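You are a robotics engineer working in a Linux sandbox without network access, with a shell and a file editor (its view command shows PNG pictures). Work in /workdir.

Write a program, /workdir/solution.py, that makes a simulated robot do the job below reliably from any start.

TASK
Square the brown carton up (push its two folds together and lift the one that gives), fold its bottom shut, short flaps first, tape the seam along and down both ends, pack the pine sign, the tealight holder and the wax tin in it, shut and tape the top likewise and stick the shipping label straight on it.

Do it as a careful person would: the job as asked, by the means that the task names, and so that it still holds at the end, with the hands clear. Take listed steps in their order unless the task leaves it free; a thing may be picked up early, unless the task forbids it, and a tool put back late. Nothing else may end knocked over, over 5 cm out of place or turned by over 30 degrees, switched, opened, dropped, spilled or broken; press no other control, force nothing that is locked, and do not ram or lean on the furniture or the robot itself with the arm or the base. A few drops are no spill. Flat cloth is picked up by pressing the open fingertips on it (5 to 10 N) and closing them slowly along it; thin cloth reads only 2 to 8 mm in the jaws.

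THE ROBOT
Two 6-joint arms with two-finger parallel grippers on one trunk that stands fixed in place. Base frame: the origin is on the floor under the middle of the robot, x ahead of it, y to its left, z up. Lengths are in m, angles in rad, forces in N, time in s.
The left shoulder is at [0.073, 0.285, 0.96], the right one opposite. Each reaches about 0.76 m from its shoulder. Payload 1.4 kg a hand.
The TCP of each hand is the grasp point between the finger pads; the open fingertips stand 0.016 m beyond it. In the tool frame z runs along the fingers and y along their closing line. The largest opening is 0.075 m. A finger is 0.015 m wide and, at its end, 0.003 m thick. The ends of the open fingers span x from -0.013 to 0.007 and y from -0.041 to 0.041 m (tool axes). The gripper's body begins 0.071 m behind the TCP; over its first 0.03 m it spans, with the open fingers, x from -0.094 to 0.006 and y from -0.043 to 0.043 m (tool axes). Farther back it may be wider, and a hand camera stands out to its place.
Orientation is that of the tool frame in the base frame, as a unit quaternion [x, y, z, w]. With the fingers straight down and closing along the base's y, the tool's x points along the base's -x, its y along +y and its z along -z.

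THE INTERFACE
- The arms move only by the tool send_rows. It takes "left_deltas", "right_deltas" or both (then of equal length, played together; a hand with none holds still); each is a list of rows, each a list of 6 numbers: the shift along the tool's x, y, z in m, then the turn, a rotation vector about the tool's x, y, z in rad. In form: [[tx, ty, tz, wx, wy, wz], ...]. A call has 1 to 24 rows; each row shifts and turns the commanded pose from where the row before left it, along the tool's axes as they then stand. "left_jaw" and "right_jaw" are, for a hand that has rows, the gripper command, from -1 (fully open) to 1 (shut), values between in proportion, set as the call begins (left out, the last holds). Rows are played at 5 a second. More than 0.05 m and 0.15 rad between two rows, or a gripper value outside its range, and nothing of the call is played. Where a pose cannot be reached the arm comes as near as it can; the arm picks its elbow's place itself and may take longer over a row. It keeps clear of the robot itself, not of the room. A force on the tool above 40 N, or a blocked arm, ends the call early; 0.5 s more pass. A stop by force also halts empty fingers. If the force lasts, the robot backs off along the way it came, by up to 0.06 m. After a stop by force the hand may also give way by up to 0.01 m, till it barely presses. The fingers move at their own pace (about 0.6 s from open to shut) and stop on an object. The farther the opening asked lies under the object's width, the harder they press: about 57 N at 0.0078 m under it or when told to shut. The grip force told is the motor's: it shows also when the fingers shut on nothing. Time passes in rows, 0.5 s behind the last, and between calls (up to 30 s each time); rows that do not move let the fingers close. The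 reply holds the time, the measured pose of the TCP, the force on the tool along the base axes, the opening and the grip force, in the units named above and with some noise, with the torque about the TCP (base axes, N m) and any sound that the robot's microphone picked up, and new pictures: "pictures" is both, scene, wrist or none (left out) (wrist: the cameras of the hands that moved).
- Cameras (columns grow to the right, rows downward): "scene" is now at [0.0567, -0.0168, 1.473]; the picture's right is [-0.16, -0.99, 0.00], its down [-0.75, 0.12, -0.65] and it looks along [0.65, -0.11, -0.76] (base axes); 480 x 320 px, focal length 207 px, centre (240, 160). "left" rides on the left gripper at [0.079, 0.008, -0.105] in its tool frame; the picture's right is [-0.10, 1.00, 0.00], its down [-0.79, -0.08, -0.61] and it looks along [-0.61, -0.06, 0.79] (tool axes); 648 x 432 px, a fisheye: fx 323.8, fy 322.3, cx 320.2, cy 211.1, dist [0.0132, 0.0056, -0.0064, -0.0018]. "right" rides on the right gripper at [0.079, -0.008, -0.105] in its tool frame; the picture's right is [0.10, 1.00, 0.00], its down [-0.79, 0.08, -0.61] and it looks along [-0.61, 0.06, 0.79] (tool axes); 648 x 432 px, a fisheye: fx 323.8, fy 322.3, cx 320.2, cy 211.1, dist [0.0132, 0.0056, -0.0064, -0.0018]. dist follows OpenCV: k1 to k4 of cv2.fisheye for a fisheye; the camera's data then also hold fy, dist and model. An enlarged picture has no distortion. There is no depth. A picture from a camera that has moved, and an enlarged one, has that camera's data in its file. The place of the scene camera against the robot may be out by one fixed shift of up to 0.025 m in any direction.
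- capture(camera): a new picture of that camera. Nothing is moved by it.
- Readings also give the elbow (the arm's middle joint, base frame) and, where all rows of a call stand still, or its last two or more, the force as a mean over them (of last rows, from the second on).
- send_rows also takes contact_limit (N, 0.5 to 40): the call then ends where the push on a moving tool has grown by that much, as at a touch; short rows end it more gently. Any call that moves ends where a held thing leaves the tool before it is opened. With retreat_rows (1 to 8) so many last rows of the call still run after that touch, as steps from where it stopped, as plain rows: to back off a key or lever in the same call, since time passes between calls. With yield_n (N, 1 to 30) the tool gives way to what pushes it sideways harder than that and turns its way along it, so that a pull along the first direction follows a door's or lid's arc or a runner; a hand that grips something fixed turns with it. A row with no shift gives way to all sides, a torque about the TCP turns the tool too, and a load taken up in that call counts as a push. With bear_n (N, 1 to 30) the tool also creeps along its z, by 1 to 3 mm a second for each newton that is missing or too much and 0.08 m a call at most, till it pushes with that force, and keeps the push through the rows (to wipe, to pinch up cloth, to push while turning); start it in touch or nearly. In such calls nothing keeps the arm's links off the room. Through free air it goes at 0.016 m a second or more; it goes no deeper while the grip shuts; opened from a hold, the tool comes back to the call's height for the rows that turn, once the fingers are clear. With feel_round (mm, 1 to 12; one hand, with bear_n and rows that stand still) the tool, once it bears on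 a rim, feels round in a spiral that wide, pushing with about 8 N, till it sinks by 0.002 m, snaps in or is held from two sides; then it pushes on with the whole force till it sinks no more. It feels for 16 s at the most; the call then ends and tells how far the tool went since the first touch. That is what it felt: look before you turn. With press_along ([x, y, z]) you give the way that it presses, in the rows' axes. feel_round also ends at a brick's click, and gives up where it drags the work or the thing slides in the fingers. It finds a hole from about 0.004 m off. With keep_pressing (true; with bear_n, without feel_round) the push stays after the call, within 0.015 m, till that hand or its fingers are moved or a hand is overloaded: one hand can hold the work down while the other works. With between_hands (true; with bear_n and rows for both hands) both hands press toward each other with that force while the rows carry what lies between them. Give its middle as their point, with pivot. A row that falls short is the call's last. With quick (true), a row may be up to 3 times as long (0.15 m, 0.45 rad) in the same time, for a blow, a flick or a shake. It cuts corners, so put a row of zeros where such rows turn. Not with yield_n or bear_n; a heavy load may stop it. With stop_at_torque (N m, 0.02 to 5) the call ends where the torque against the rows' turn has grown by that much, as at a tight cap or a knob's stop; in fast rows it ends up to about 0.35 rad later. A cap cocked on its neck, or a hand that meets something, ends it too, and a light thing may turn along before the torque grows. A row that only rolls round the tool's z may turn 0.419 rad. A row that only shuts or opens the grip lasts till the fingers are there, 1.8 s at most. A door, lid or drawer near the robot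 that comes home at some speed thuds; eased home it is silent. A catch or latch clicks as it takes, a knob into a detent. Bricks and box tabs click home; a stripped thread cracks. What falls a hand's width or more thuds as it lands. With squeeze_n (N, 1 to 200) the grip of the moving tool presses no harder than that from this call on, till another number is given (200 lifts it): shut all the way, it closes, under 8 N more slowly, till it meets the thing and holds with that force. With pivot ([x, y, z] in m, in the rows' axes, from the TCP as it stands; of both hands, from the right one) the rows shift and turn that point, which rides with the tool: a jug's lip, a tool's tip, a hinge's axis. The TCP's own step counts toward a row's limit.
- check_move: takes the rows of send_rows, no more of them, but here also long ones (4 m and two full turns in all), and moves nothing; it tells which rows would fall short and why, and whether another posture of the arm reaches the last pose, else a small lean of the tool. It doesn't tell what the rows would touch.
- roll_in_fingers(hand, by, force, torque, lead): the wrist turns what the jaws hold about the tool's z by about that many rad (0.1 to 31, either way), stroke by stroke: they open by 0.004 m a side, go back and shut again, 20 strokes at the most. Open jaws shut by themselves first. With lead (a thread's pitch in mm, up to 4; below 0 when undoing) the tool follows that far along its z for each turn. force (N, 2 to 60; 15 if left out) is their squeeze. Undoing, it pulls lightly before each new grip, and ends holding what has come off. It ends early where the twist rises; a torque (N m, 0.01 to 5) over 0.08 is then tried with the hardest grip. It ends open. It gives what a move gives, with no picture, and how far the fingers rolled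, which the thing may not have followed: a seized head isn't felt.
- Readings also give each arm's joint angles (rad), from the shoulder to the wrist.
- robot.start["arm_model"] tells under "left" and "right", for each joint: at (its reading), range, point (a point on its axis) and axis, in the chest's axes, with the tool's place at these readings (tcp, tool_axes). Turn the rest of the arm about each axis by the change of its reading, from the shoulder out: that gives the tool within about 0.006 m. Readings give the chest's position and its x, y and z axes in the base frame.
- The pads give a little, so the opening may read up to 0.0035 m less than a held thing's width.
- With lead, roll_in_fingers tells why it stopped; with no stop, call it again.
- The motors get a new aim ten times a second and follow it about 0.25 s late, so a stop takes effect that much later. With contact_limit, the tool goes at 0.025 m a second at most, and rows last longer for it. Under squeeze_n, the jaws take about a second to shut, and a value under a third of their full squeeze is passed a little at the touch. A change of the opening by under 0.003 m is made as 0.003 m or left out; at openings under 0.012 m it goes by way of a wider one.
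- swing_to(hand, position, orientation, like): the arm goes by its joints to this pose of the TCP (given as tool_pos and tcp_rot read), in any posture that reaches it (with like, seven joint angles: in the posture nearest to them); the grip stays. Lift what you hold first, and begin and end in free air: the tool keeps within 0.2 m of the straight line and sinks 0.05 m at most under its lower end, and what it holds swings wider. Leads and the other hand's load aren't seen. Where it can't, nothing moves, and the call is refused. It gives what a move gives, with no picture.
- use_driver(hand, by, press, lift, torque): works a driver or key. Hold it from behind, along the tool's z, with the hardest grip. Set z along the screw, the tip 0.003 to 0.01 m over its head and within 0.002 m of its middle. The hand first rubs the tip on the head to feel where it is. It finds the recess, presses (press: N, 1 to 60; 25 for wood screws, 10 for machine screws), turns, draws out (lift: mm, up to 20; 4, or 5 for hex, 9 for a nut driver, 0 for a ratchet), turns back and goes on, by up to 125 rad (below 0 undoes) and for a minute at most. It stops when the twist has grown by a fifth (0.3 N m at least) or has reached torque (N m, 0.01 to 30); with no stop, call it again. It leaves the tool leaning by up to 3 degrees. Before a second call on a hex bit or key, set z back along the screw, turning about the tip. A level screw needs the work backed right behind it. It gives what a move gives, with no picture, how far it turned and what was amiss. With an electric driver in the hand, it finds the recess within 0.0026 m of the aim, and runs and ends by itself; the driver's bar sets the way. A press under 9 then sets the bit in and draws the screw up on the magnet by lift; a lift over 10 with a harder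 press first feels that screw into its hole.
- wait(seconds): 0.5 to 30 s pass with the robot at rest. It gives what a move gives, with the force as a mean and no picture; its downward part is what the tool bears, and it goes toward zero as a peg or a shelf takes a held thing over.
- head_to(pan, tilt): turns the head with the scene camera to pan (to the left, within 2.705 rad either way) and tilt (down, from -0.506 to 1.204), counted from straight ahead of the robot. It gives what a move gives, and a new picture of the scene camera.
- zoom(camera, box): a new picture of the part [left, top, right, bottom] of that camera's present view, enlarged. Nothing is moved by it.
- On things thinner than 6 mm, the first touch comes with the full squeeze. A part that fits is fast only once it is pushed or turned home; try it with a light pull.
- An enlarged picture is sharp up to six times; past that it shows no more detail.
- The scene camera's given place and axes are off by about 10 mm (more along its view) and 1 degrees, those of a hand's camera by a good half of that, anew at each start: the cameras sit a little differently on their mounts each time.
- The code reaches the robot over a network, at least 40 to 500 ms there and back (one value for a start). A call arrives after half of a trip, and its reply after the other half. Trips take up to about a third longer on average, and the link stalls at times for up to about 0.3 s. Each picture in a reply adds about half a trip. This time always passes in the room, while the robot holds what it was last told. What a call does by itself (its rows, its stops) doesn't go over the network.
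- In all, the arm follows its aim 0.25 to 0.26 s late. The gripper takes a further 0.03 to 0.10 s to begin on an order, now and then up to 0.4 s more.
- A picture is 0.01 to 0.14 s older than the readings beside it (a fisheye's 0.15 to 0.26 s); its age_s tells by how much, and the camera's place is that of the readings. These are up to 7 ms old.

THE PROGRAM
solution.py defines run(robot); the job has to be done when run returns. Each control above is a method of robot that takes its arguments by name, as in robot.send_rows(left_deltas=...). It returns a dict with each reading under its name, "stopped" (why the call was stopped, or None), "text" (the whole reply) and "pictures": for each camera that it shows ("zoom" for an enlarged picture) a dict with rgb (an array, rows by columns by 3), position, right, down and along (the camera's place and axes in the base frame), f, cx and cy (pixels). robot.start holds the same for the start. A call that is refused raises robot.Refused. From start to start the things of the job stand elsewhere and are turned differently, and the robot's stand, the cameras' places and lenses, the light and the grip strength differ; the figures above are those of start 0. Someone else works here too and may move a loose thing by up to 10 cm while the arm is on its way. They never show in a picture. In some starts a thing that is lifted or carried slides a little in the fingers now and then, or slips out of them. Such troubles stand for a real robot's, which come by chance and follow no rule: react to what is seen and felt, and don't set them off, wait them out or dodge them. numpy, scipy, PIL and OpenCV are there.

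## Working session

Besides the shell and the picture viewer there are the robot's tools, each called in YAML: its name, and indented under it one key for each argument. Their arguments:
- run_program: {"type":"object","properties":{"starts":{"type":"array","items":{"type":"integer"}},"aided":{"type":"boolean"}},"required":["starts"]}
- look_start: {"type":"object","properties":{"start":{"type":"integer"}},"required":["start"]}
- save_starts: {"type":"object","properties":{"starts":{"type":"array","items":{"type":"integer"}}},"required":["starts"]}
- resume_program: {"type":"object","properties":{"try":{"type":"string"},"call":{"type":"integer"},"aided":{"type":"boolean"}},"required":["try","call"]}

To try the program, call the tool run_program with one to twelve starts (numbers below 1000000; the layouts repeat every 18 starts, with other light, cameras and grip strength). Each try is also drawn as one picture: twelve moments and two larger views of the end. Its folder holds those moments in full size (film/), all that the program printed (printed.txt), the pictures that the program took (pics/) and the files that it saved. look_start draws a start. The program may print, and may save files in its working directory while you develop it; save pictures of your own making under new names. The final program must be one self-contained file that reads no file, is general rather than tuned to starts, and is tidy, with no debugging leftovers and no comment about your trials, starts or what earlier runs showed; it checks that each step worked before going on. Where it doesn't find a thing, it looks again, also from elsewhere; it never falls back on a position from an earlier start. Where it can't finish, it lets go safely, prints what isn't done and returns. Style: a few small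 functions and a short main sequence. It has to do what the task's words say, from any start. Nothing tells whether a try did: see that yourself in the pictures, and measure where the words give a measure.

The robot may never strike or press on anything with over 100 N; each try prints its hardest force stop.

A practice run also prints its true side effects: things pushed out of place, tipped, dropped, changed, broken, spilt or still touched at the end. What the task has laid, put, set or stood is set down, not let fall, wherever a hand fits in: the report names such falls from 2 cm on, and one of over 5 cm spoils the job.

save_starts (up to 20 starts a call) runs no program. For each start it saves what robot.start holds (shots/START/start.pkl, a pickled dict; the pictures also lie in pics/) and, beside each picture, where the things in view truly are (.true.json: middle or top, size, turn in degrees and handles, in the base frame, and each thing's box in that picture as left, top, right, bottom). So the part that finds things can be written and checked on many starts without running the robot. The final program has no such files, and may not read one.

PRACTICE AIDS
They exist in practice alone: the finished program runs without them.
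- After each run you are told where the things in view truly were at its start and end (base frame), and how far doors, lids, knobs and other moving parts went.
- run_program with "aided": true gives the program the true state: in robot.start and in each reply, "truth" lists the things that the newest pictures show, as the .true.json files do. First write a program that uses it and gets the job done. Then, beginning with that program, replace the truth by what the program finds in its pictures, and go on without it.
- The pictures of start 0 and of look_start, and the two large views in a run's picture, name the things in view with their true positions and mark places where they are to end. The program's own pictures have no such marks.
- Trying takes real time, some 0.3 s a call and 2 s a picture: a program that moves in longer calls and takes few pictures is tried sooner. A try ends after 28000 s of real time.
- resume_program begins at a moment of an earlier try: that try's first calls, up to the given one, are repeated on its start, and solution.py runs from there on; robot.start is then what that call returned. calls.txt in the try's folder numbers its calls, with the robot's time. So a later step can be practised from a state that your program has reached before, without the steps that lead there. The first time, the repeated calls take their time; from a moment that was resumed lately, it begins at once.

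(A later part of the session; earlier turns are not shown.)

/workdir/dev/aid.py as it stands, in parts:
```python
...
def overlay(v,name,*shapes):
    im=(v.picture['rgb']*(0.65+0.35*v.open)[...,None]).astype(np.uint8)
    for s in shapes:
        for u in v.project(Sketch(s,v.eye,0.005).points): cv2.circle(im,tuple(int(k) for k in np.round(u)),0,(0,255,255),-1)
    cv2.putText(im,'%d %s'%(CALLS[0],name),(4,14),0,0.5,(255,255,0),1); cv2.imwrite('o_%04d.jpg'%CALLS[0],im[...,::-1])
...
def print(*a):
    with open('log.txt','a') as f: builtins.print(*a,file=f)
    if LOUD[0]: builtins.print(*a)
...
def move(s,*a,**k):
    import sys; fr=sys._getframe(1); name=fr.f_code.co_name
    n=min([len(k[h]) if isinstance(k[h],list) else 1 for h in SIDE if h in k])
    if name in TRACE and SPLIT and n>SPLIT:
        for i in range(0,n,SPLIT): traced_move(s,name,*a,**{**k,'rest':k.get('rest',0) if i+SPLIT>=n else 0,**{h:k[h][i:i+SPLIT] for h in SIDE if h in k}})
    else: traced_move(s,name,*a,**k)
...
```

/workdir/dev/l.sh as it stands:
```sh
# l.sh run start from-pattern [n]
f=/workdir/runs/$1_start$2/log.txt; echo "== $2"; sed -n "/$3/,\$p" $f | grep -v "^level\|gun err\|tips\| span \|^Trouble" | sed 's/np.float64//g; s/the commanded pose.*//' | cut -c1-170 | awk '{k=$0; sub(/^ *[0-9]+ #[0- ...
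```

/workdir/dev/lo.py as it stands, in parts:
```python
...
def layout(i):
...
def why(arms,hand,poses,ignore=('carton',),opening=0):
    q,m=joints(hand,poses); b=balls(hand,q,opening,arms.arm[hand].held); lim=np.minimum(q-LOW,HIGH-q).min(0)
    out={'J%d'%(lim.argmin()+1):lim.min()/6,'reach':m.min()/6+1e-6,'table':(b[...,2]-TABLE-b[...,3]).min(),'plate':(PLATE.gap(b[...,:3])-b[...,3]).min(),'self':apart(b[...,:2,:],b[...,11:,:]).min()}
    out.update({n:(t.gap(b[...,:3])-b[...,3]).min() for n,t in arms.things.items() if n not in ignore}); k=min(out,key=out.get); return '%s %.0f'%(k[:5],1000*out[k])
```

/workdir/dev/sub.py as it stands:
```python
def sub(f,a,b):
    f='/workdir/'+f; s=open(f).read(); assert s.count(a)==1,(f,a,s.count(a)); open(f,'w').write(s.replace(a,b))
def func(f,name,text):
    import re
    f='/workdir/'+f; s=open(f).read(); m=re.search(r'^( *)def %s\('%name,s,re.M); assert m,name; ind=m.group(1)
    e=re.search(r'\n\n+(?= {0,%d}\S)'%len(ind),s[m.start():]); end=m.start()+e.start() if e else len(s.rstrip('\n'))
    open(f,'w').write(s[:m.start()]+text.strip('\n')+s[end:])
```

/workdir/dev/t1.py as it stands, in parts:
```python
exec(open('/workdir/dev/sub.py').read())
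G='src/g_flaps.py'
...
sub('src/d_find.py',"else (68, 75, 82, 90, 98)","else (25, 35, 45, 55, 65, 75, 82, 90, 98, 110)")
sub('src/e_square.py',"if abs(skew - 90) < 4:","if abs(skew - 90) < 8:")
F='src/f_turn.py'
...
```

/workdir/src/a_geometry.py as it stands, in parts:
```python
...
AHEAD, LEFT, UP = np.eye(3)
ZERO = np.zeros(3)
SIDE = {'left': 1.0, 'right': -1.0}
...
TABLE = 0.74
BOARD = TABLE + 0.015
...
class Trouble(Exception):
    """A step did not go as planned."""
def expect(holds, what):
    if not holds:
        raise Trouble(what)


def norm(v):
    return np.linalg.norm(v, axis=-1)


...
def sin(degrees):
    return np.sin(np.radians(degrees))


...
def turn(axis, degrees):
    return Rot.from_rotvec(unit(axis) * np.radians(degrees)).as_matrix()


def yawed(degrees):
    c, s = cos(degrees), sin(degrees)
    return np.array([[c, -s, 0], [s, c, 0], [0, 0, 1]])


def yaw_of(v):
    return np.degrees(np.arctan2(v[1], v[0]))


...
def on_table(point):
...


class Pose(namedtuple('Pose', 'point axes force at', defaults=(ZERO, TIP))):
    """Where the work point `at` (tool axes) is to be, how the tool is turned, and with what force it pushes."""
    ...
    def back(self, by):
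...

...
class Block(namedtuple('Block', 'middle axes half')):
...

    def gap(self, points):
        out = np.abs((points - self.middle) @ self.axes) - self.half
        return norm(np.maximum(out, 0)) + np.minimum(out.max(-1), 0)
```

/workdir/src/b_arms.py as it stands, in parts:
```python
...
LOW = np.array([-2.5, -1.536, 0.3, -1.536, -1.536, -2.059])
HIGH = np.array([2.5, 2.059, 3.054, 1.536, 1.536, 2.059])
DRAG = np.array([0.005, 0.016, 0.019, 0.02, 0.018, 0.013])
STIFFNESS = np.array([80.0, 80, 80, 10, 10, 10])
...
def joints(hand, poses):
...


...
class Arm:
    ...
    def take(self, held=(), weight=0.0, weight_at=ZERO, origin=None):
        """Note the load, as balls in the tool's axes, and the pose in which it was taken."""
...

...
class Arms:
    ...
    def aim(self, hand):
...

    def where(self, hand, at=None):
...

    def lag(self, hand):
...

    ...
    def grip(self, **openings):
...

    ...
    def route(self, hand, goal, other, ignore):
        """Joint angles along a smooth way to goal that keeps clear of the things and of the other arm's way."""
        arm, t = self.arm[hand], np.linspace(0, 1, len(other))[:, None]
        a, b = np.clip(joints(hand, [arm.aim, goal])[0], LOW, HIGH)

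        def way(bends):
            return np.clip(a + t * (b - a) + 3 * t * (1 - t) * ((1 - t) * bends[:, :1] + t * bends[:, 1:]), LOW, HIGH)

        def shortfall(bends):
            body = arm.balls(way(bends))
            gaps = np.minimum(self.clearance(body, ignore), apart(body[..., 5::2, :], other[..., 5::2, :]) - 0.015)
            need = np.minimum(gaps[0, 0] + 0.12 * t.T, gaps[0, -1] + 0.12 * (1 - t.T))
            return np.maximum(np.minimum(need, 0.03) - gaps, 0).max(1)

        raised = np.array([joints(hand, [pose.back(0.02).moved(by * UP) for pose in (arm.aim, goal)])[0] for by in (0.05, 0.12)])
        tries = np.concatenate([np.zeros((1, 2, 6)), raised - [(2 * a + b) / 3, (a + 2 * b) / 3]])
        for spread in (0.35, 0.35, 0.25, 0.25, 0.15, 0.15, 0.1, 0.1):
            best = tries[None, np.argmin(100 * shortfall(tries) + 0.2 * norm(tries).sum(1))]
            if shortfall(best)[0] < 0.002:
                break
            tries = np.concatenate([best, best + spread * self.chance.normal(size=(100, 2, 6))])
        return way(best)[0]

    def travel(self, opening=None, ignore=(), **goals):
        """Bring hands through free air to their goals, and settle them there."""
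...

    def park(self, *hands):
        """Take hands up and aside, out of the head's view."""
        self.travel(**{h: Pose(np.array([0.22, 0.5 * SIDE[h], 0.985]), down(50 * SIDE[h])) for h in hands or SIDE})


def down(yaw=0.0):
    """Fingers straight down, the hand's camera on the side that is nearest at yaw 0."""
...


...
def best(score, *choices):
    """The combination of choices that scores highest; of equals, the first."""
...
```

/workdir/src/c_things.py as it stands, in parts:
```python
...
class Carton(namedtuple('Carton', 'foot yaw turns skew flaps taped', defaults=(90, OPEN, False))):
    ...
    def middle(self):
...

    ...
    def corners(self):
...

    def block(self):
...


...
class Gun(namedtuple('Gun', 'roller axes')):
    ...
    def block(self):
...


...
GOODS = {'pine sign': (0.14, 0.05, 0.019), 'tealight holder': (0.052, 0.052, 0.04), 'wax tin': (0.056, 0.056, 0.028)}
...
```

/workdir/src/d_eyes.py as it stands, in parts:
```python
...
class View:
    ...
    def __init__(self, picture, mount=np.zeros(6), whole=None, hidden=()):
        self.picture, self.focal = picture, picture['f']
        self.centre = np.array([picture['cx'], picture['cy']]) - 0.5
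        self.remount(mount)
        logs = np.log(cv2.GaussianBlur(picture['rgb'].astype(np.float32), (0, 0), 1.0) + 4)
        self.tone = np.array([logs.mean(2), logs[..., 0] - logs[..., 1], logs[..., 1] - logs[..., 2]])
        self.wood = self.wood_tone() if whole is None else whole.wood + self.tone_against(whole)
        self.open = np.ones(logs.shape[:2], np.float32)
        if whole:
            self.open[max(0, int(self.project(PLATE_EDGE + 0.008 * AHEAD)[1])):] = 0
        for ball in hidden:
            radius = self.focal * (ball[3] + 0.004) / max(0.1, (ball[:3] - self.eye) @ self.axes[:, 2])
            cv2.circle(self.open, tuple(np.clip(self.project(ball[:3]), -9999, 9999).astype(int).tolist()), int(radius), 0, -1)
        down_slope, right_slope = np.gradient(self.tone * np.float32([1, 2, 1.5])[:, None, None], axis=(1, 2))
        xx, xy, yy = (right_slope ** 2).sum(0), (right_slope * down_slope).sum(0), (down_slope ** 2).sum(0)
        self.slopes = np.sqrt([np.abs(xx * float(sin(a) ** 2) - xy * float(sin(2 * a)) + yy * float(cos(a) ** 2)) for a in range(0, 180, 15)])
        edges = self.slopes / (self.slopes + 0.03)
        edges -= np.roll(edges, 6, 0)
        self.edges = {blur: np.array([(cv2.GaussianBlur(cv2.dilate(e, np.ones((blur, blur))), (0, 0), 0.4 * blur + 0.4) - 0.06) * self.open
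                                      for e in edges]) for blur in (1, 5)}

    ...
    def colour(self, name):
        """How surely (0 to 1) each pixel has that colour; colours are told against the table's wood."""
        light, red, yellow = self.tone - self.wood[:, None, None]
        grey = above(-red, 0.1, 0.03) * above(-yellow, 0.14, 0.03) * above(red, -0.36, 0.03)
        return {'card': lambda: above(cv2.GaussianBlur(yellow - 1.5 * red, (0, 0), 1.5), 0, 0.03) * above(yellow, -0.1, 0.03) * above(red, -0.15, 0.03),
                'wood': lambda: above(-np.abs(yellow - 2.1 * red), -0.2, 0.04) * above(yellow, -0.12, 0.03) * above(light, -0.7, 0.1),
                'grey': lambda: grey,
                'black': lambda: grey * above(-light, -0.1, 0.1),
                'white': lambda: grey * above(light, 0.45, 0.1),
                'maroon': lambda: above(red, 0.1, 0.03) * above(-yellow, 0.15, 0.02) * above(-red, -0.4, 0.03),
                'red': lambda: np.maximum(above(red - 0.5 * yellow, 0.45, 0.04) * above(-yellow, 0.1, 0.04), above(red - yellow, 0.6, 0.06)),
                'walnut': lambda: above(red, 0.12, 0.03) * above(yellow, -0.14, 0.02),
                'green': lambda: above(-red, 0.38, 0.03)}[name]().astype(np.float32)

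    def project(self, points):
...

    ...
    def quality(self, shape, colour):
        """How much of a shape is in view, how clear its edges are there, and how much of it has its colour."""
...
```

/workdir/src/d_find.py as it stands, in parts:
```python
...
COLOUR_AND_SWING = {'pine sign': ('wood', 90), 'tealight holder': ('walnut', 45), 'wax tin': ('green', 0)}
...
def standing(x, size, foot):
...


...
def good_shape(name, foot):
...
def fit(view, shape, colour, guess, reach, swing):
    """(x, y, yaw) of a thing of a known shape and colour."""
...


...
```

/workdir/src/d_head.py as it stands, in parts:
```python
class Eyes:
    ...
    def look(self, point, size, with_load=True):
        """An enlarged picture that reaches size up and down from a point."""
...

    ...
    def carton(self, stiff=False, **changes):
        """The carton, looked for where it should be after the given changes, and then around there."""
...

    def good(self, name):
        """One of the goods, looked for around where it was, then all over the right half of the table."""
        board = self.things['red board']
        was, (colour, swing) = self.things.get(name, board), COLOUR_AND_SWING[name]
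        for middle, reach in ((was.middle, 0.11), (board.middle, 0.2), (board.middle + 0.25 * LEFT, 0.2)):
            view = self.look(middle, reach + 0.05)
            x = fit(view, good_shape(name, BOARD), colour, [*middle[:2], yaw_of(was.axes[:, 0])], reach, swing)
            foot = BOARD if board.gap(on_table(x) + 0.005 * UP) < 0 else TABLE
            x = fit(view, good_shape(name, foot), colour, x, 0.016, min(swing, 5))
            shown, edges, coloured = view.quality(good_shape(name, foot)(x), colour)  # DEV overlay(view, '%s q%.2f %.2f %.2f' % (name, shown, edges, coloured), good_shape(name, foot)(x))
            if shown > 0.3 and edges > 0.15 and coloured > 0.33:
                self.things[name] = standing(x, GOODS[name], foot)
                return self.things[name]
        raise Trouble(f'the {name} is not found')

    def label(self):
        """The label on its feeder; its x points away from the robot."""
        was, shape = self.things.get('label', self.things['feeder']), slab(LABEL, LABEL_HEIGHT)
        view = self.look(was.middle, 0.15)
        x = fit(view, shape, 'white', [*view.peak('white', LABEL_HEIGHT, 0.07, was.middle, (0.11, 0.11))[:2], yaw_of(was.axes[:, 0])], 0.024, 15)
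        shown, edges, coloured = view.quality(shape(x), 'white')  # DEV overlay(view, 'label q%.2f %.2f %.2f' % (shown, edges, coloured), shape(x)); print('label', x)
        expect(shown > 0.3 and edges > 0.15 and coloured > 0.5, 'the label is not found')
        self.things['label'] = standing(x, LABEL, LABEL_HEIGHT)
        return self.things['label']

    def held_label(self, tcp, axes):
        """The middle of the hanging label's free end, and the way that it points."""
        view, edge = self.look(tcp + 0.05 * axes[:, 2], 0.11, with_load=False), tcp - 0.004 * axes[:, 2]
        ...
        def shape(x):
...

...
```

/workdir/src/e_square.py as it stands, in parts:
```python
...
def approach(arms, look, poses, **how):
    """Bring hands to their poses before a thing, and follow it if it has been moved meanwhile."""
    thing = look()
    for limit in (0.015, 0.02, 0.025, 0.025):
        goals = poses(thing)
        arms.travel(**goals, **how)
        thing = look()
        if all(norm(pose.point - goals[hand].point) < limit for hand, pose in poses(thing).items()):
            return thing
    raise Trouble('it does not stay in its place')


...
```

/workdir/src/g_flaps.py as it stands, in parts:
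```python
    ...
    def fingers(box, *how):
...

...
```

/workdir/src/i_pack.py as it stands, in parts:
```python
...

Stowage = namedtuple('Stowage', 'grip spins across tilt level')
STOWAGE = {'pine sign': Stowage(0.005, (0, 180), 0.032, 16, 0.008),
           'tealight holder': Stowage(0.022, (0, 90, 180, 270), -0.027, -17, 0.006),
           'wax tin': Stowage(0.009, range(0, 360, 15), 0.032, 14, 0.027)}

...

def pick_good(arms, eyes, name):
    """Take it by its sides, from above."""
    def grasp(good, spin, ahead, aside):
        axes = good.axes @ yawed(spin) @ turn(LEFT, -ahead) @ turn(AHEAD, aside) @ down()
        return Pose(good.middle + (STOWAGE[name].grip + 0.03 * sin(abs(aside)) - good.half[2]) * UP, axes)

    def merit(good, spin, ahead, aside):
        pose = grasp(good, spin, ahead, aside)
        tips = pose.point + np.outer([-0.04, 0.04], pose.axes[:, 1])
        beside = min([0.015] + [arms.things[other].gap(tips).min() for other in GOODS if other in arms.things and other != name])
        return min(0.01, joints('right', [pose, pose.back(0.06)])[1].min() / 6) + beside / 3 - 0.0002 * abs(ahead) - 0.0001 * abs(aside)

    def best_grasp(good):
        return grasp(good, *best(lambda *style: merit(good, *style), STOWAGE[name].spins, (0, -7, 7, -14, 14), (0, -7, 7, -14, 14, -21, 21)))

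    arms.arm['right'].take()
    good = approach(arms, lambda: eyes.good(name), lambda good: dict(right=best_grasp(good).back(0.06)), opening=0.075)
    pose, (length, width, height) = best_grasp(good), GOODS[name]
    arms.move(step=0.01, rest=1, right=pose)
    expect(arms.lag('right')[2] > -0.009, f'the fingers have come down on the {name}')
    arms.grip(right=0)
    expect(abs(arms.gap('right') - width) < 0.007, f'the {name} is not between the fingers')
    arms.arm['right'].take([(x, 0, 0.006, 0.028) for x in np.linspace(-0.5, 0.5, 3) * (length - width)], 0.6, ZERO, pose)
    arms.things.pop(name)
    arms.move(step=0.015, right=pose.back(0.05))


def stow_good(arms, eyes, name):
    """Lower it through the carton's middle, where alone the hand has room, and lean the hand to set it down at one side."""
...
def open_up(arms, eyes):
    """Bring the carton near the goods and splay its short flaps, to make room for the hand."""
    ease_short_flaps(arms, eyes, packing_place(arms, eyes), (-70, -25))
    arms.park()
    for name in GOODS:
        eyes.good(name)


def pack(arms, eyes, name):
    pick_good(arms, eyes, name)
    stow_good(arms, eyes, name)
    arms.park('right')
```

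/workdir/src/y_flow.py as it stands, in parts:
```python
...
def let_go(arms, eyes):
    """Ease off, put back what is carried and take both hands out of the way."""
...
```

```bash
cd /workdir && python3 - <<'E'
exec(open('/workdir/dev/sub.py').read())
sub('src/b_arms.py','''        a, b = np.clip(joints(hand, [arm.aim, goal])[0], LOW, HIGH)

        def way(bends):
            return np.clip(a + t * (b - a) + 3 * t * (1 - t) * ((1 - t) * bends[:, :1] + t * bends[:, 1:]), LOW, HIGH)
''','''        a, b = np.clip(joints(hand, [arm.aim, goal])[0], LOW, HIGH)
        low = np.min([a, b, EASY_LOW], 0)

        def way(bends):
            return np.clip(a + t * (b - a) + 3 * t * (1 - t) * ((1 - t) * bends[:, :1] + t * bends[:, 1:]), low, HIGH)
''')
sub('src/b_arms.py','''DRAG = np''','''EASY_LOW = np.where(np.arange(6) == 2, 0.8, LOW)  # a straighter elbow makes the joints' friction read as a large force
DRAG = np''')
sub('src/e_square.py','''        goals = poses(thing)
        arms.travel(**goals, **how)
        thing = look()
        if all(norm(pose.point - goals[hand].point) < limit for hand, pose in poses(thing).items()):''','''        arms.travel(**poses(thing), **how)
        thing = look()
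        if all(norm(pose.point - arms.aim(hand).point) < limit for hand, pose in poses(thing).items()):''')
sub('src/d_eyes.py','''        self.open = np.ones(logs.shape[:2], np.float32)
''','''        self.open, self.ground = np.ones(logs.shape[:2], np.float32), 1
''')
sub('src/d_eyes.py','''[name]().astype(np.float32)
''','''[name]().astype(np.float32) * self.ground

    def outline(self, points):
        """A mask of the pixels that the points' hull covers."""
        return cv2.fillConvexPoly(np.zeros_like(self.open), cv2.convexHull(self.project(points).astype(np.int32)), 1)
''')
sub('src/a_geometry.py','''    def gap(self, points):''','''    def corners(self, margin=0.0):
        return self.middle + list(itertools.product((-1, 1), repeat=3)) * (self.half + margin) @ self.axes.T

    def gap(self, points):''')
s=open('/workdir/src/d_head.py').read()
a=s.index('    def good(self, name):'); b=s.index('    def label(self):')
s=s[:a]+'''    def good(self, name):
        """One of the goods: looked for where it was, then with the hand out of the way all over the right half of the table."""
        def on_board(point):
            return board.gap(on_table(point) + 0.005 * UP) < 0

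        def sought(middle, reach, confined):
            view = self.look(middle, max(reach, 0.11) + 0.05)
            view.ground = view.outline(board.corners([0.02, 0.02, 0.035])) if confined else 1 - view.outline(self.box.corners())
            x = fit(view, good_shape(name, BOARD), colour, [*middle[:2], yaw_of(was.axes[:, 0])], reach, swing)
            foot = BOARD if on_board(x) else TABLE
            x = fit(view, good_shape(name, foot), colour, x, 0.016, min(swing, 5))
            shown, edges, coloured = view.quality(good_shape(name, foot)(x), colour)  # DEV overlay(view, '%s q%.2f %.2f %.2f' % (name, shown, edges, coloured), good_shape(name, foot)(x))
            if shown > 0.3 and edges > (0.17 if confined or reach < 0.02 else 0.24) and coloured > 0.33:
                self.things[name] = standing(x, GOODS[name], foot)
                return True

        board = self.things['red board']
        was, (colour, swing) = self.things.get(name, board), COLOUR_AND_SWING[name]
        if sought(was.middle, 0.11 if on_board(was.middle) else 0.012, on_board(was.middle)):
            return self.things[name]
        for aside in (0.5, 0.12):
            self.arms.park('right', aside=aside)
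            if any(sought(board.middle + y * LEFT, 0.2, confined) for y, confined in ((0, True), (0, False), (0.25, False))):
                return self.things[name]
        raise Trouble(f'the {name} is not found')

'''+s[b:]
open('/workdir/src/d_head.py','w').write(s)
sub('src/b_arms.py','''    def park(self, *hands):
        """Take hands up and aside, out of the head's view."""
        self.travel(**{h: Pose(np.array([0.22, 0.5 * SIDE[h], 0.985]), down(50 * SIDE[h])) for h in hands or SIDE})''','''    def park(self, *hands, aside=0.5):
        """Take hands up and aside, out of the head's view."""
        self.travel(**{h: Pose(np.array([0.22, aside * SIDE[h], 0.975]), down(np.interp(aside, [0.1, 0.5], [-45, 50]) * SIDE[h])) for h in hands or SIDE})''')
func('src/i_pack.py','pick_good','''def pick_good(arms, eyes, name):
    """Take it by its sides, from above, where its neighbours leave room for the fingers."""
    def grasp(good, off, spin, ahead, aside):
        axes = good.axes @ yawed(spin) @ turn(LEFT, -ahead) @ turn(AHEAD, aside) @ down()
        return Pose(good.middle + good.axes @ [off, 0, plan.grip + 0.03 * sin(abs(aside)) - good.half[2]], axes)

    def merit(good, off, spin, ahead, aside):
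        pose = grasp(good, off, spin, ahead, aside)
        backs = pose.tcp + np.vstack([FINGER_BACK, FINGER_BACK * [1, -1, 1]]) @ pose.axes.T
        beside = min([0.012] + [arms.things[other].gap(backs).min() for other in GOODS if other in arms.things and other != name])
        ease = min(0.01, joints('right', [pose, pose.back(0.06)])[1].min() / 6)
        return ease + beside / 2 - 0.1 * abs(off) - 0.0002 * abs(ahead) - 0.0001 * abs(aside)

    def best_grasp(good):
        return grasp(good, *best(lambda *style: merit(good, *style), plan.offs, plan.spins, (0, -7, 7, -14, 14), (0, -7, 7, -14, 14, -21, 21)))

    plan, (length, width, _) = STOWAGE[name], GOODS[name]
    arms.arm['right'].take()
    approach(arms, lambda: [eyes.good(other) for other in GOODS if other == name or other in arms.things and False], lambda good: dict(right=best_grasp(good).back(0.06)), opening=0.075)
''')
E
git -C /workdir status 2>/dev/null | head -1; cat dev/sub.py
```

```text
def sub(f,a,b):
    f='/workdir/'+f; s=open(f).read(); assert s.count(a)==1,(f,a,s.count(a)); open(f,'w').write(s.replace(a,b))
def func(f,name,text):
    import re
    f='/workdir/'+f; s=open(f).read(); m=re.search(r'^( *)def %s\('%name,s,re.M); assert m,name; ind=m.group(1)
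    e=re.search(r'\n\n+(?= {0,%d}\S)'%len(ind),s[m.start():]); end=m.start()+e.start() if e else len(s.rstrip('\n'))
    open(f,'w').write(s[:m.start()]+text.strip('\n')+s[end:])
```

```bash
cd /workdir && python3 - <<'E'
exec(open('/workdir/dev/sub.py').read())
func('src/i_pack.py','pick_good','''def best_grasp(arms, name, good):
    """A grasp by its sides, from above, where its neighbours leave room for the fingers."""
    def grasp(off, spin, ahead, aside):
        axes = good.axes @ yawed(spin) @ turn(LEFT, -ahead) @ turn(AHEAD, aside) @ down()
        return Pose(good.middle + good.axes @ [off, 0, plan.grip + 0.03 * sin(abs(aside)) - good.half[2]], axes)

    def merit(off, spin, ahead, aside):
        pose = grasp(off, spin, ahead, aside)
        backs = pose.tcp + FINGER_BACKS @ pose.axes.T
        beside = min([0.012] + [arms.things[other].gap(backs).min() for other in GOODS if other in arms.things and other != name])
        ease = min(0.01, joints('right', [pose, pose.back(0.06)])[1].min() / 6)
        return ease + beside / 2 - 0.1 * abs(off) - 0.0002 * abs(ahead) - 0.0001 * abs(aside)

    plan = STOWAGE[name]
    return grasp(*best(merit, plan.offs, plan.spins, (0, -7, 7, -14, 14), (0, -7, 7, -14, 14, -21, 21)))


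def pick_good(arms, eyes, name):
    length, width, _ = GOODS[name]
    for other in list(GOODS)[list(GOODS).index(name) + 1:]:
        eyes.good(other)
    good = approach(arms, lambda: eyes.good(name), lambda good: dict(right=best_grasp(arms, name, good).back(0.06)), opening=0.075)
    pose = best_grasp(arms, name, good)
    arms.move(step=0.01, rest=1, right=pose)
    expect(arms.lag('right')[2] > -0.009, f'the fingers have come down on the {name}')
    arms.grip(right=0)
    expect(abs(arms.gap('right') - width) < 0.007, f'the {name} is not between the fingers')
    line = good.middle + np.outer([-0.5, 0, 0.5], (length - width) * good.axes[:, 0])
    arms.arm['right'].take([(*((point - pose.tcp) @ pose.axes), 0.03) for point in line], 0.6, ZERO, pose)
    arms.things.pop(name)
    arms.move(step=0.015, right=pose.back(0.05))
''')
sub('src/i_pack.py','''Stowage = namedtuple('Stowage', 'grip spins across tilt level')
STOWAGE = {'pine sign': Stowage(0.005, (0, 180), 0.032, 16, 0.008),
           'tealight holder': Stowage(0.022, (0, 90, 180, 270), -0.027, -17, 0.006),
           'wax tin': Stowage(0.009, range(0, 360, 15), 0.032, 14, 0.027)}''','''# How a thing may be gripped (height, offsets, turns), and where it is put (how far from the middle, the hand's lean, on what level).
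Stowage = namedtuple('Stowage', 'grip offs spins across tilt level')
STOWAGE = {'pine sign': Stowage(0.005, (0, -0.02, 0.02), (0, 180), 0.032, 16, 0.008),
           'tealight holder': Stowage(0.022, (0,), (0, 90, 180, 270), -0.027, -17, 0.006),
           'wax tin': Stowage(0.009, (0,), range(0, 360, 15), 0.032, 14, 0.027)}
FINGER_BACKS = np.array([(x, k * y, z) for k in (-1, 1) for *xs, y, z in ((-0.013, 0.007, 0.041, 0.016), (-0.022, 0.007, 0.05, -0.015)) for x in xs])''')
sub('src/i_pack.py','''    arms.park()
    for name in GOODS:
        eyes.good(name)
''','''    arms.park()
''')
func('src/i_pack.py','pack','''def pack(arms, eyes, name):
    pick_good(arms, eyes, name)
    try:
        stow_good(arms, eyes, name)
    except Trouble:
        if arms.gap('right') > 0.01 or eyes.box.block().gap(on_table(arms.where('right')) + 0.1 * UP) > -0.045:
            raise
        print(f'The {name} has slipped out into the carton.')
        let_go(arms, eyes)
    arms.park('right')
''')
E
cat > /tmp/t.py <<'E'
exec(open('/workdir/dev/lo.py').read())
for a in (0.5,0.12):
    p=Pose(np.array([0.22,-a,0.975]),down(-np.interp(a,[0.1,0.5],[-45,50]))); print(np.degrees(joints('right',[p])[0]).round(), why(layout(0)[0],'right',[p]))
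for i in range(18):
    arms,e=layout(i); out=[]
    for n in GOODS:
        g=arms.things[n]; p=best_grasp(arms,n,g); backs=p.tcp+FINGER_BACKS@p.axes.T
        out.append('%s off %3.0f lean %2.0f J3 %3.0f %-9s nb %3.0f'%(n[:4],1000*(p.point-g.middle)@g.axes[:,0],np.degrees(np.arccos(-p.axes[2,2])),np.degrees(joints('right',[p,p.back(0.06)])[0][:,2].min()),why(arms,'right',[p,p.back(0.06)],list(GOODS)+['red board'],0.075),1000*min([1]+[arms.things[o].gap(backs).min() for o in GOODS if o in arms.things and o!=n]))); arms.things.pop(n)
    print(i,' | '.join(out))
E
python3 /tmp/t.py; cat src/h_tape.py src/j_label.py
```

```text
[[-51.   5.  96.  78.   0.  -1.]] J4 29
[[ 47.   2. 100.  78.   0.   7.]] J4 29
0 pine off   0 lean  7 J3  42 reach 25  nb  38 | teal off   0 lean  0 J3  62 J4 58     nb  59 | wax  off   0 lean  0 J3  79 table 51  nb 1000
1 pine off   0 lean 21 J3  45 reach 33  nb  33 | teal off   0 lean  0 J3  66 J4 63     nb  28 | wax  off   0 lean  0 J3  52 leafl 36  nb 1000
2 pine off   0 lean  0 J3  90 table 47  nb  43 | teal off   0 lean  0 J3  68 J6 49     nb  59 | wax  off   0 lean  0 J3  44 reach 31  nb 1000
3 pine off   0 lean  0 J3  54 table 47  nb  44 | teal off   0 lean  0 J3  85 table 64  nb  58 | wax  off   0 lean  0 J3 105 table 51  nb 1000
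4 pine off   0 lean  7 J3  49 reach 40  nb  43 | teal off   0 lean  7 J3  44 reach 30  nb  28 | wax  off   0 lean  0 J3  61 table 51  nb 1000
5 pine off   0 lean  0 J3 115 table 47  nb  43 | teal off   0 lean  0 J3  72 table 64  nb  59 | wax  off   0 lean  0 J3  75 table 51  nb 1000
6 pine off   0 lean  7 J3  32 reach 10  nb  39 | teal off   0 lean  0 J3  86 table 64  nb  28 | wax  off   0 lean  0 J3  64 J6 26     nb 1000
7 pine off   0 lean  7 J3  37 reach 17  nb  43 | teal off   0 lean  0 J3  80 table 64  nb  28 | wax  off   0 lean  0 J3  40 reach 22  nb 1000
8 pine off   0 lean  0 J3  85 table 47  nb  44 | teal off   0 lean  7 J3  46 reach 35  nb  27 | wax  off   0 lean  0 J3  70 table 51  nb 1000
9 pine off   0 lean  0 J3  96 table 47  nb  43 | teal off   0 lean  0 J3  49 reach 41  nb  58 | wax  off   0 lean  0 J3  89 table 51  nb 1000
10 pine off   0 lean  0 J3 121 table 47  nb  41 | teal off   0 lean  0 J3 112 J6 39     nb  58 | wax  off   0 lean  0 J3  99 J6 34     nb 1000
11 pine off   0 lean  0 J3  82 table 47  nb  44 | teal off   0 lean  0 J3 115 table 64  nb  58 | wax  off   0 lean  0 J3 119 table 51  nb 1000
12 pine off   0 lean  0 J3  93 J6 43     nb  42 | teal off   0 lean  7 J3  58 table 62  nb  58 | wax  off   0 lean  7 J3  51 J6 40     nb 1000
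13 pine off   0 lean 14 J3  45 reach 32  nb  37 | teal off   0 lean  0 J3  40 reach 22  nb  58 | wax  off   0 lean  0 J3  79 table 51  nb 1000
14 pine off   0 lean  0 J3 135 table 47  nb  44 | teal off   0 lean  0 J3  98 table 64  nb  59 | wax  off   0 lean  0 J3 105 table 51  nb 1000
15 pine off   0 lean  0 J3 108 table 47  nb  44 | teal off   0 lean  0 J3  71 table 64  nb  59 | wax  off   0 lean  0 J3 101 table 51  nb 1000
16 pine off   0 lean  0 J3 112 J6 35     nb  42 | teal off   0 lean  0 J3  72 table 64  nb  59 | wax  off   0 lean  0 J3  67 J6 34     nb 1000
17 pine off   0 lean  0 J3  65 table 47  nb  43 | teal off   0 lean  0 J3  97 table 64  nb  59 | wax  off   0 lean  0 J3 111 table 51  nb 1000
# ---------------------------------------------------------------- the tape gun

CARRY_HOLDS = [handle_hold(1, slant, 0.215) for slant in (75, 85, 95, 105)]
WORK_HOLD = handle_hold(-1, 75, 0.195)


def hold_room(arms, hold, *guns):
    return min(0.02, arms.room(['gun', 'black board'], 0.06, left=[hold.pose(gun).back(by) for gun in guns for by in (0, 0.08)]))


def pick_gun(arms, eyes, hold):
    arms.arm['left'].take()
    gun = approach(arms, eyes.gun, lambda gun: dict(left=hold.pose(gun).back(0.07)), opening=0.06)
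    arms.move(step=0.015, rest=1, left=hold.pose(gun))
    arms.grip(left=0)
    expect(0.012 < arms.gap('left') < 0.035, 'the handle is not between the fingers')
    arms.arm['left'].take(*hold.load(), hold.pose(gun))
    arms.things.pop('gun')
    arms.move(step=0.012, left=hold.pose(gun).moved(0.03 * UP))


def put_gun(arms, eyes, hold, gun):
    arms.set_down('left', hold.pose(gun), 0.06)
    eyes.foresee_gun(gun)


def move_gun(arms, eyes, to):
    """Lay the gun at one of its places on its board."""
    place = eyes.gun_places[to]
    for _ in range(3):
        gun = eyes.gun()
        if norm(gun.block().middle - place.block().middle) < 0.025 and gun.axes[:, 0] @ place.axes[:, 0] > cos(12):
            return
        hold = max(CARRY_HOLDS, key=lambda hold: hold_room(arms, hold, gun, place))
        pick_gun(arms, eyes, hold)
        put_gun(arms, eyes, hold, place)
        arms.park('left')
    raise Trouble('the tape gun is not in its place')


def gun_stand(arms):
    """Where the gun waits between jobs: across the free end of its board, so that both holds reach it."""
    board, feeder = arms.things['black board'], arms.things['feeder']

    def lying(yaw, ahead, aside):
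        return lying_gun([*(board.middle + board.axes @ [ahead, aside, 0])[:2], yaw])

    def room(*place):
        gun = lying(*place)
        body = gun.roller + GUN_BALLS[:, :3] @ gun.axes.T
        return min(hold_room(arms, CARRY_HOLDS[0], gun), hold_room(arms, WORK_HOLD, gun), (feeder.gap(body) - GUN_BALLS[:, 3]).min() - 0.004)

    return lying(*best(room, (-80, -90, -70, -100), (-0.085, -0.065, -0.045), (0.09, 0.065, 0.04, 0.01)))


def roller_at(box, hold, along, height, lean, push=0.0, press=0.0):
    """The gun upright in the seam's plane, its handle leaning toward the left end."""
    nose, way = -cos(lean) * UP - sin(lean) * box.along, cos(lean) * box.along - sin(lean) * UP
    gun = Gun(box.top + along * box.along + height * UP, np.column_stack([nose, -way, np.cross(way, nose)]))
    return hold.pose(gun, push * box.along - press * UP)


def sight_gun(arms, eyes, hold):
    """Measure how the gun really sits in the hand."""
    tcp, axes = arms.reading('left')
    gun = eyes.held_gun(hold.gun(tcp, axes))
    hold = Hold(axes.T @ (gun.roller - tcp), axes.T @ gun.axes)
    arms.arm['left'].take(*hold.load(), arms.arm['left'].origin)
    return hold


def tack(arms, box, hold):
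    """A short strip across the middle of the seam keeps the flaps shut while the right hand makes way.
    Tells whether the tape was heard to unroll."""
    def roller(along, *how):
        return roller_at(box, hold, along, *how)

    arms.move(step=0.012, rest=2, left=roller(0, 0.028, 25))
    arms.trim('left')
    for press in (7, 10, 13):
        arms.heard.clear()
        arms.move(step=0.005, rest=1, left=[roller(0, 0.008, 25), roller(0, ROLLER - 0.004, 25, 0, press)])
        arms.move(step=0.01, rest=1, left=roller(0.06, ROLLER - 0.004, 25, 0, press))
        if 'rip' in arms.heard:
            break
        arms.move(step=0.015, left=[roller(0.06, 0.028, 25), roller(0, 0.028, 25)])
    arms.move(step=0.012, left=[roller(0.06, ROLLER, 25), roller(0.06, 0.08, 25), roller(0.08, 0.12, 25)])
    return 'rip' in arms.heard


def steady(box, across, force=0.0, height=0.0):
    """The right fingertips on the shut flaps: beside the seam with the hand leaning out of the gun's way, or on the seam."""
    along, bearing, pitch = (np.interp(across, [0, 0.055], ends) for ends in ([-0.06, -0.04], [50, 40], [46, 35]))
    axes = frame(box.axes @ [-cos(pitch) * sin(bearing), cos(pitch) * cos(bearing), -sin(pitch)], UP)
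    return Pose(box.top + along * box.along + across * box.across + height * UP, axes, -force * UP, np.array([-0.011, 0, 0.015]))


def run_strip(arms, eyes, hold):
    """One strip up the right end, along the seam and down the left end, cut off on the blade.
    Tells whether the tape was heard to unroll on both ends."""
    box, end, tail = eyes.box, HALF_LENGTH + CARD + ROLLER, 0.055

    def roll(*places, step=0.006, rest=1, trim=()):
        arms.heard.clear()
        arms.move(step=step, rest=rest, left=[roller_at(box, hold, *place) for place in places])
        arms.trim('left', box.across, *trim)
        return arms.heard.copy()

    def take_hold(push):
        roll((-end - 0.012, -tail + 0.003, 8), (-end - 0.002, -tail + 0.004, 6), trim=[UP])
        roll((-end, -tail + 0.005, 6, push), rest=2)
        if 'rip' in roll((-end, -0.022, 6, 5)):
            return True
        roll((-end - 0.012, -0.025, 8))

    roll((-end - 0.025, 0.05, 15), (-end - 0.025, -tail + 0.003, 12), step=0.025, trim=(UP, box.along))
    expect(any(take_hold(push) for push in (6, 7.5, 9)), 'the tape does not take hold')
    early = roll((-end, -0.002, 7, 5), trim=[UP])
    early |= roll((-end, 0.004, 8, 3), (-end + 0.002, ROLLER, 10, 1), trim=[UP])
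    early |= roll((-end + 0.012, ROLLER + 0.003, 14), (-end + 0.024, ROLLER + 0.002, 18), trim=[box.along])
    arms.arm['left'].bias = arms.arm['left'].bias * [1, 1, 0]
    for along, lean in ((-0.085, 20), (-0.03, 31), (0.03, 42), (0.085, 50)):
        early |= roll((along, ROLLER, lean, 0, 7), step=0.01, trim=[box.along])
    arms.move(step=0.012, right=[steady(box, 0.055), steady(box, 0.055, 0, 0.035), steady(box, 0, 0, 0.035)])
    box = eyes.carton()
    arms.reach(right=steady(box, 0, 0, 0.015))
    arms.move(step=0.008, right=[steady(box, 0), steady(box, 0, 14)])
    early |= roll((end - 0.02, ROLLER, 54, 0, 5), (end - 0.012, ROLLER, 58), trim=[box.along])
    early |= roll((end - 0.002, ROLLER / 2, 61), (end, -0.008, 63), (end, -0.02, 63), trim=[UP])
    early |= roll((end, -0.022, 63, -5), (end, -0.037, 63, -6), trim=[UP])
    late = roll((end, -tail, 63, -6), trim=[UP])
    down_the_end = 'rip' in late and arms.lag('left')[2] > -0.02
    roll((end, -tail, 28, -4), step=0.008)
    roll((0.16, -0.03, 25), (0.17, 0.06, 20), step=0.012)
    return down_the_end and 'snap' not in early


def seal(arms, eyes):
    """Fold the long flaps shut and tape them."""
    if eyes.carton().taped:
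        slide(arms, eyes, eyes.site, TAPING_YAW)
        arms.park()
    else:
        shut_long_flaps(arms, eyes)
    pick_gun(arms, eyes, WORK_HOLD)
    arms.move(left=arms.aim('left').moved(0.08 * UP))
    box = eyes.carton()
    arms.travel(left=roller_at(box, WORK_HOLD, 0.03, 0.05, 25))
    hold = sight_gun(arms, eyes, WORK_HOLD)
    if not box.taped:
        expect(tack(arms, box, hold), 'the tape does not take hold')
        arms.withdraw('right')
        expect(min(eyes.carton().flaps[:2]) > 68, 'the tack does not hold')
        box = eyes.carton(skew=90, flaps=SHUT, taped=True)
    expect(abs(box.yaw - TAPING_YAW) < 12, 'the carton has turned')
    arms.travel(right=steady(box, 0.055, 0, 0.03), opening=0)
    arms.move(step=0.008, rest=1, right=[steady(box, 0.055), steady(box, 0.055, 14)])
    arms.move(rest=2, left=roller_at(box, hold, -0.06, 0.05, 15))
    hold = sight_gun(arms, eyes, hold)
    whole = run_strip(arms, eyes, hold)  # DEV print('STRIP', whole); whole = True
    arms.withdraw('right')
    put_gun(arms, eyes, hold, eyes.gun_places['stand'])
    arms.park()  # DEV eyes.carton(); ends(arms, eyes)
    expect(whole, 'the strip is not whole')




# ---------------------------------------------------------------- the label

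BITE = 0.021


def label_pinch(point, way, pitch):
    """The jaws one above the other at the label's end; way is level and runs along the label."""
    return Pose(point, frame(cos(pitch) * way - sin(pitch) * UP, np.cross(way, UP)))


def label_place(box, side):
    """On one of the long flaps, beside the seam."""
    return box.top + 0.03 * side * box.across


def laying(box, side, angle, lift=0.0):
    """The left hand, with the label's free end at its place and the label rising from there by angle."""
    end = label_place(box, side) - LABEL[0] / 2 * box.along
    return label_pinch(end + (LABEL[0] - BITE) * (cos(angle) * box.along + sin(angle) * UP) + lift * UP, -box.along, 35)


def laying_side(arms, box):
    """The flap on which the left hand can lay the label, and the room that it has there."""
    def room(side):
        return min(0.015, arms.room(['carton'], 0.012, left=[laying(box, side, *how) for how in ((42, 0.035), (25, 0), (8, 0))]))

    side, = best(room, (-1, 1))
    return side, room(side)


def peel_label(arms, eyes):
    """Pinch the end that hangs over the feeder, and peel the label off backward and up."""
    def pinch(label, ahead=0.0, up=0.0):
        return label_pinch(label.middle + label.axes @ [0.01 + ahead - LABEL[0] / 2, 0, up], label.axes[:, 0], pitch)

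    pitch = np.interp(eyes.label().middle[0], [0.41, 0.48], [48, 36])
    label = approach(arms, eyes.label, lambda label: dict(left=pinch(label).back(0.05)), opening=0.04)
    arms.reach(left=pinch(label).back(0.03))
    arms.move(step=0.008, rest=1, left=pinch(label))
    arms.move(step=0.006, rest=3, opening=0, left=pinch(label, 0.008, 0.012))
    arms.move(step=0.008, left=pinch(label, -0.02, 0.04))
    arms.move(step=0.015, left=pinch(label, -0.04, 0.15))
    arms.arm['left'].take([(k * 0.025, -0.025, 0.07, 0.035) for k in (-1, 1)])


def lay_label(arms, eyes, side):
    """Line the hanging label up with the carton, touch down with its free end and lay it down from there."""
    held = box = approach(arms, eyes.carton_place, lambda box: dict(left=laying(box, side, 42, 0.04)))
    for _ in range(4):
        arms.move(step=0.01, rest=3, left=laying(held, side, 42, 0.025))
        end, yaw = eyes.held_label(*arms.reading('left'))
        off, askew = label_place(box, side) - LABEL[0] / 2 * box.along - end, wrap(box.yaw - 90 - yaw)  # DEV log(arms, 'off %s askew %.1f' % (off, askew))
        if norm(off[:2]) < 0.006 and abs(askew) < 1.5:
            break
        turned = held._replace(yaw=held.yaw + askew)
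        held = turned._replace(foot=held.foot + (off + laying(held, side, 90).point - laying(turned, side, 90).point) * [1, 1, 0])
    arms.arm['left'].take()
    arms.move(step=0.006, rest=1, left=laying(held, side, 42, 0.022 + off[2]))
    held = held._replace(foot=held.foot + box.along * (box.along @ (box.foot - held.foot)))
    arms.move(step=0.006, rest=2, left=[laying(held, side, angle) for angle in (30, 18, 8)])


def rub_label(arms, eyes, side):
    """Hold the label down while the left hand lets go, and stroke it on while that hand holds the carton."""
    def finger(along, *how):
        return on_seam('right', box, along, 0.03 * side, *how)

    def holder(*how):
        return on_seam('left', box, 0.085, -0.02 * side, *how)

    box, pinch = eyes.box, arms.aim('left')
    arms.travel(right=finger(-0.035, 0, 0.025), opening=0)
    arms.move(step=0.008, rest=1, right=[finger(-0.035), finger(-0.035, 8)])
    arms.grip(left=0.012)
    arms.move(step=0.006, left=[pinch.moved(0.03 * box.along + 0.003 * UP), pinch.moved(0.06 * box.along + 0.03 * UP)])
    arms.travel(left=holder(0, 0.03), opening=0)
    arms.move(step=0.008, rest=1, left=[holder(), holder(13)])
    for opening in (0, 0.048, 0.024):
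        arms.move(step=0.012, opening=opening, right=[finger(-0.04), finger(-0.04, 0, 0.02)])
        box = eyes.carton()
        arms.reach(right=finger(0.05, 0, 0.014))
        arms.move(step=0.008, rest=1, right=[finger(0.05), finger(0.05, 7)])
        arms.move(step=0.015, rest=1, right=finger(-0.058, 7))
    arms.withdraw(*SIDE)


def stick_label(arms, eyes):
    if laying_side(arms, eyes.carton())[1] < 0.012:
        slide(arms, eyes, eyes.site, -8)
        arms.park()
    side = laying_side(arms, eyes.box)[0]
    peel_label(arms, eyes)
    lay_label(arms, eyes, side)
    rub_label(arms, eyes, side)
    arms.park()
    expect(abs(eyes.stuck_label(label_place(eyes.carton(), side))) < 8, 'the label is not straight')
```

```bash
cd /workdir && for s in 7 10 14; do sh dev/l.sh 162 $s "> lay_down" 22 | grep -v "^{\|^(" ; done; grep -l "slipped from" runs/1[456]*/log.txt; grep -h "held thing left" runs/1[3456]*/log.txt | cut -c1-150 | head
```

```text
== 7
 545 #307 > lay_down
 545 #308 > shift
 560 #317 BOX 1 (0.404 -0.060) y2 a90[90 90 90 90]
#323 T turn_to>lay_down: the carton has slipped from between the hands
 573 #324 > let_go
     #326 REACH right [ 0.411 -0.169  1.017] [-0.1  0.6  1.3  1.6  1.1 -0.4] [-0.06]
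 582 #332 BOX 2 (0.426 -0.075) y-4 a90 ?
 582 #334 > stand_up
 596 #340 BOX 2 (0.426 -0.074) y-4 a90 TRUE 2 (0.425 -0.073) y-4 a88
 613 #349 BOX 3 (0.392 -0.031) y1 a90[ 6 -5  4  0]
 613 #349 STEP 8 opening it wide
 613 #349 > ease_short_flaps
 641 #364 STEP 9 packing the pine sign
 641 #364 > pick_good
 651 #370 > stow_good
 651 #371 BOX 3 (0.409 -0.079) y-1 a90[  6  -5 -25 -25] ?
#372 T pack>stow_good>approach>travel>play: the arm was stopped: stopped in row 11 (right hand): the force on the tool passed its limit at 40 N (the readi
 654 #373 > let_go
     #375 REACH right [ 0.606 -0.371  0.954] [-0.1  1.1  0.2  1.4 -0.1 -0.6] [-0.06]
== 10
 587 #318 > lay_down
 587 #319 > shift
 593 #322 BOX 1 (0.392 0.024) y-30 a90[90 90 90 90] TRUE 1 (0.390 0.021) y-30 a87[90 90 94 96]
 603 #328 BOX 1 (0.376 0.034) y1 a90[90 90 90 90]
 623 #338 BOX 2 (0.433 0.031) y-0 a90 TRUE 2 (0.433 0.027) y-0 a88
 623 #338 > shift
 623 #339 BOX 2 (0.433 0.031) y-0 a90 TRUE 2 (0.433 0.027) y-0 a88
 629 #341 BOX 2 (0.433 0.031) y-0 a90 TRUE 2 (0.432 0.027) y-0 a88
 637 #347 BOX 2 (0.443 0.034) y-11 a90 TRUE 2 (0.442 0.029) y-12 a88
 637 #347 > stand_up
 642 #349 BOX 2 (0.443 0.034) y-11 a90 TRUE 2 (0.442 0.029) y-12 a88
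 642 #350 BOX 2 (0.443 0.034) y-11 a90 TRUE 2 (0.442 0.029) y-12 a88
 672 #362 BOX 3 (0.363 0.027) y1 a90[ 1 -3  0 -1]
 672 #362 STEP 8 opening it wide
 672 #362 > ease_short_flaps
 672 #363 BOX 3 (0.363 0.028) y1 a90[ 0 -3  0  3]
 701 #377 STEP 9 packing the pine sign
 701 #377 > pick_good
== 14
 600 #304 > lay_down
 600 #305 > shift
 607 #308 BOX 1 (0.356 -0.018) y-31 a90[90 90 90 90] TRUE 1 (0.353 -0.021) y-31 a89[90 90 93 98]
 618 #314 BOX 1 (0.353 -0.068) y-1 a90[90 90 90 90] TRUE 1 (0.350 -0.071) y-1 a90[90 90 93 98]
 618 #315 BOX 1 (0.353 -0.068) y-1 a90[90 90 90 90] TRUE 1 (0.350 -0.071) y-1 a90[90 90 93 98]
#320 T turn_to>lay_down: the carton has slipped from between the hands
 631 #321 > let_go
 641 #329 BOX 2 (0.420 -0.063) y1 a90 ?
 641 #331 > stand_up
 656 #337 BOX 2 (0.420 -0.063) y1 a90 TRUE 2 (0.419 -0.066) y1 a90
 675 #346 BOX 3 (0.343 -0.010) y-1 a90[ 6 -1  0 -1]
 675 #346 STEP 8 opening it wide
 675 #346 > ease_short_flaps
 675 #347 BOX 3 (0.343 -0.010) y-1 a90[ 6 -6  0  0]
 705 #361 STEP 9 packing the pine sign
 705 #361 > pick_good
#370 T pack>pick_good>approach><lambda>>good: the pine sign is not found
 717 #371 > let_go
     #372 REACH left [0.219 0.5   1.04 ] [ 0.9  0.1  1.4  1.6 -0.   0.1] [-0.03]
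runs/155_start10/log.txt
runs/155_start14/log.txt
runs/157_start10/log.txt
runs/158_start14/log.txt
runs/160_start14/log.txt
runs/162_start14/log.txt
runs/162_start7/log.txt
Trouble standing it bottom up: the arm was stopped: stopped in row 5 (left hand): the held thing left the tool; the commanded pose is now the measured
#93 T turn_to>stand_up: the arm was stopped: stopped in row 5 (left hand): the held thing left the tool; the commanded pose is now the
Trouble standing it bottom up: the arm was stopped: stopped in row 6 (left hand): the held thing left the tool; the commanded pose is now the measured
#126 T turn_to>stand_up: the arm was stopped: stopped in row 6 (left hand): the held thing left the tool; the commanded pose is now the
Trouble standing it bottom up: the arm was stopped: stopped in row 5 (left hand): the held thing left the tool; the commanded pose is now the measured
#112 T turn_to>stand_up: the arm was stopped: stopped in row 5 (left hand): the held thing left the tool; the commanded pose is now the
Trouble standing it bottom up: the arm was stopped: stopped in row 2 (left hand): the held thing left the tool; the commanded pose is now the measured
#93 T turn_to>stand_up>grip: the arm was stopped: stopped in row 2 (left hand): the held thing left the tool; the commanded pose is now the
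Trouble standing it bottom up: the arm was stopped: stopped in row 9 (right hand): the held thing left the tool; the commanded pose is now the measure
#114 T turn_to>square_up>press_over: the arm was stopped: stopped in row 9 (right hand): the held thing left the tool; the commanded pose is now th
```

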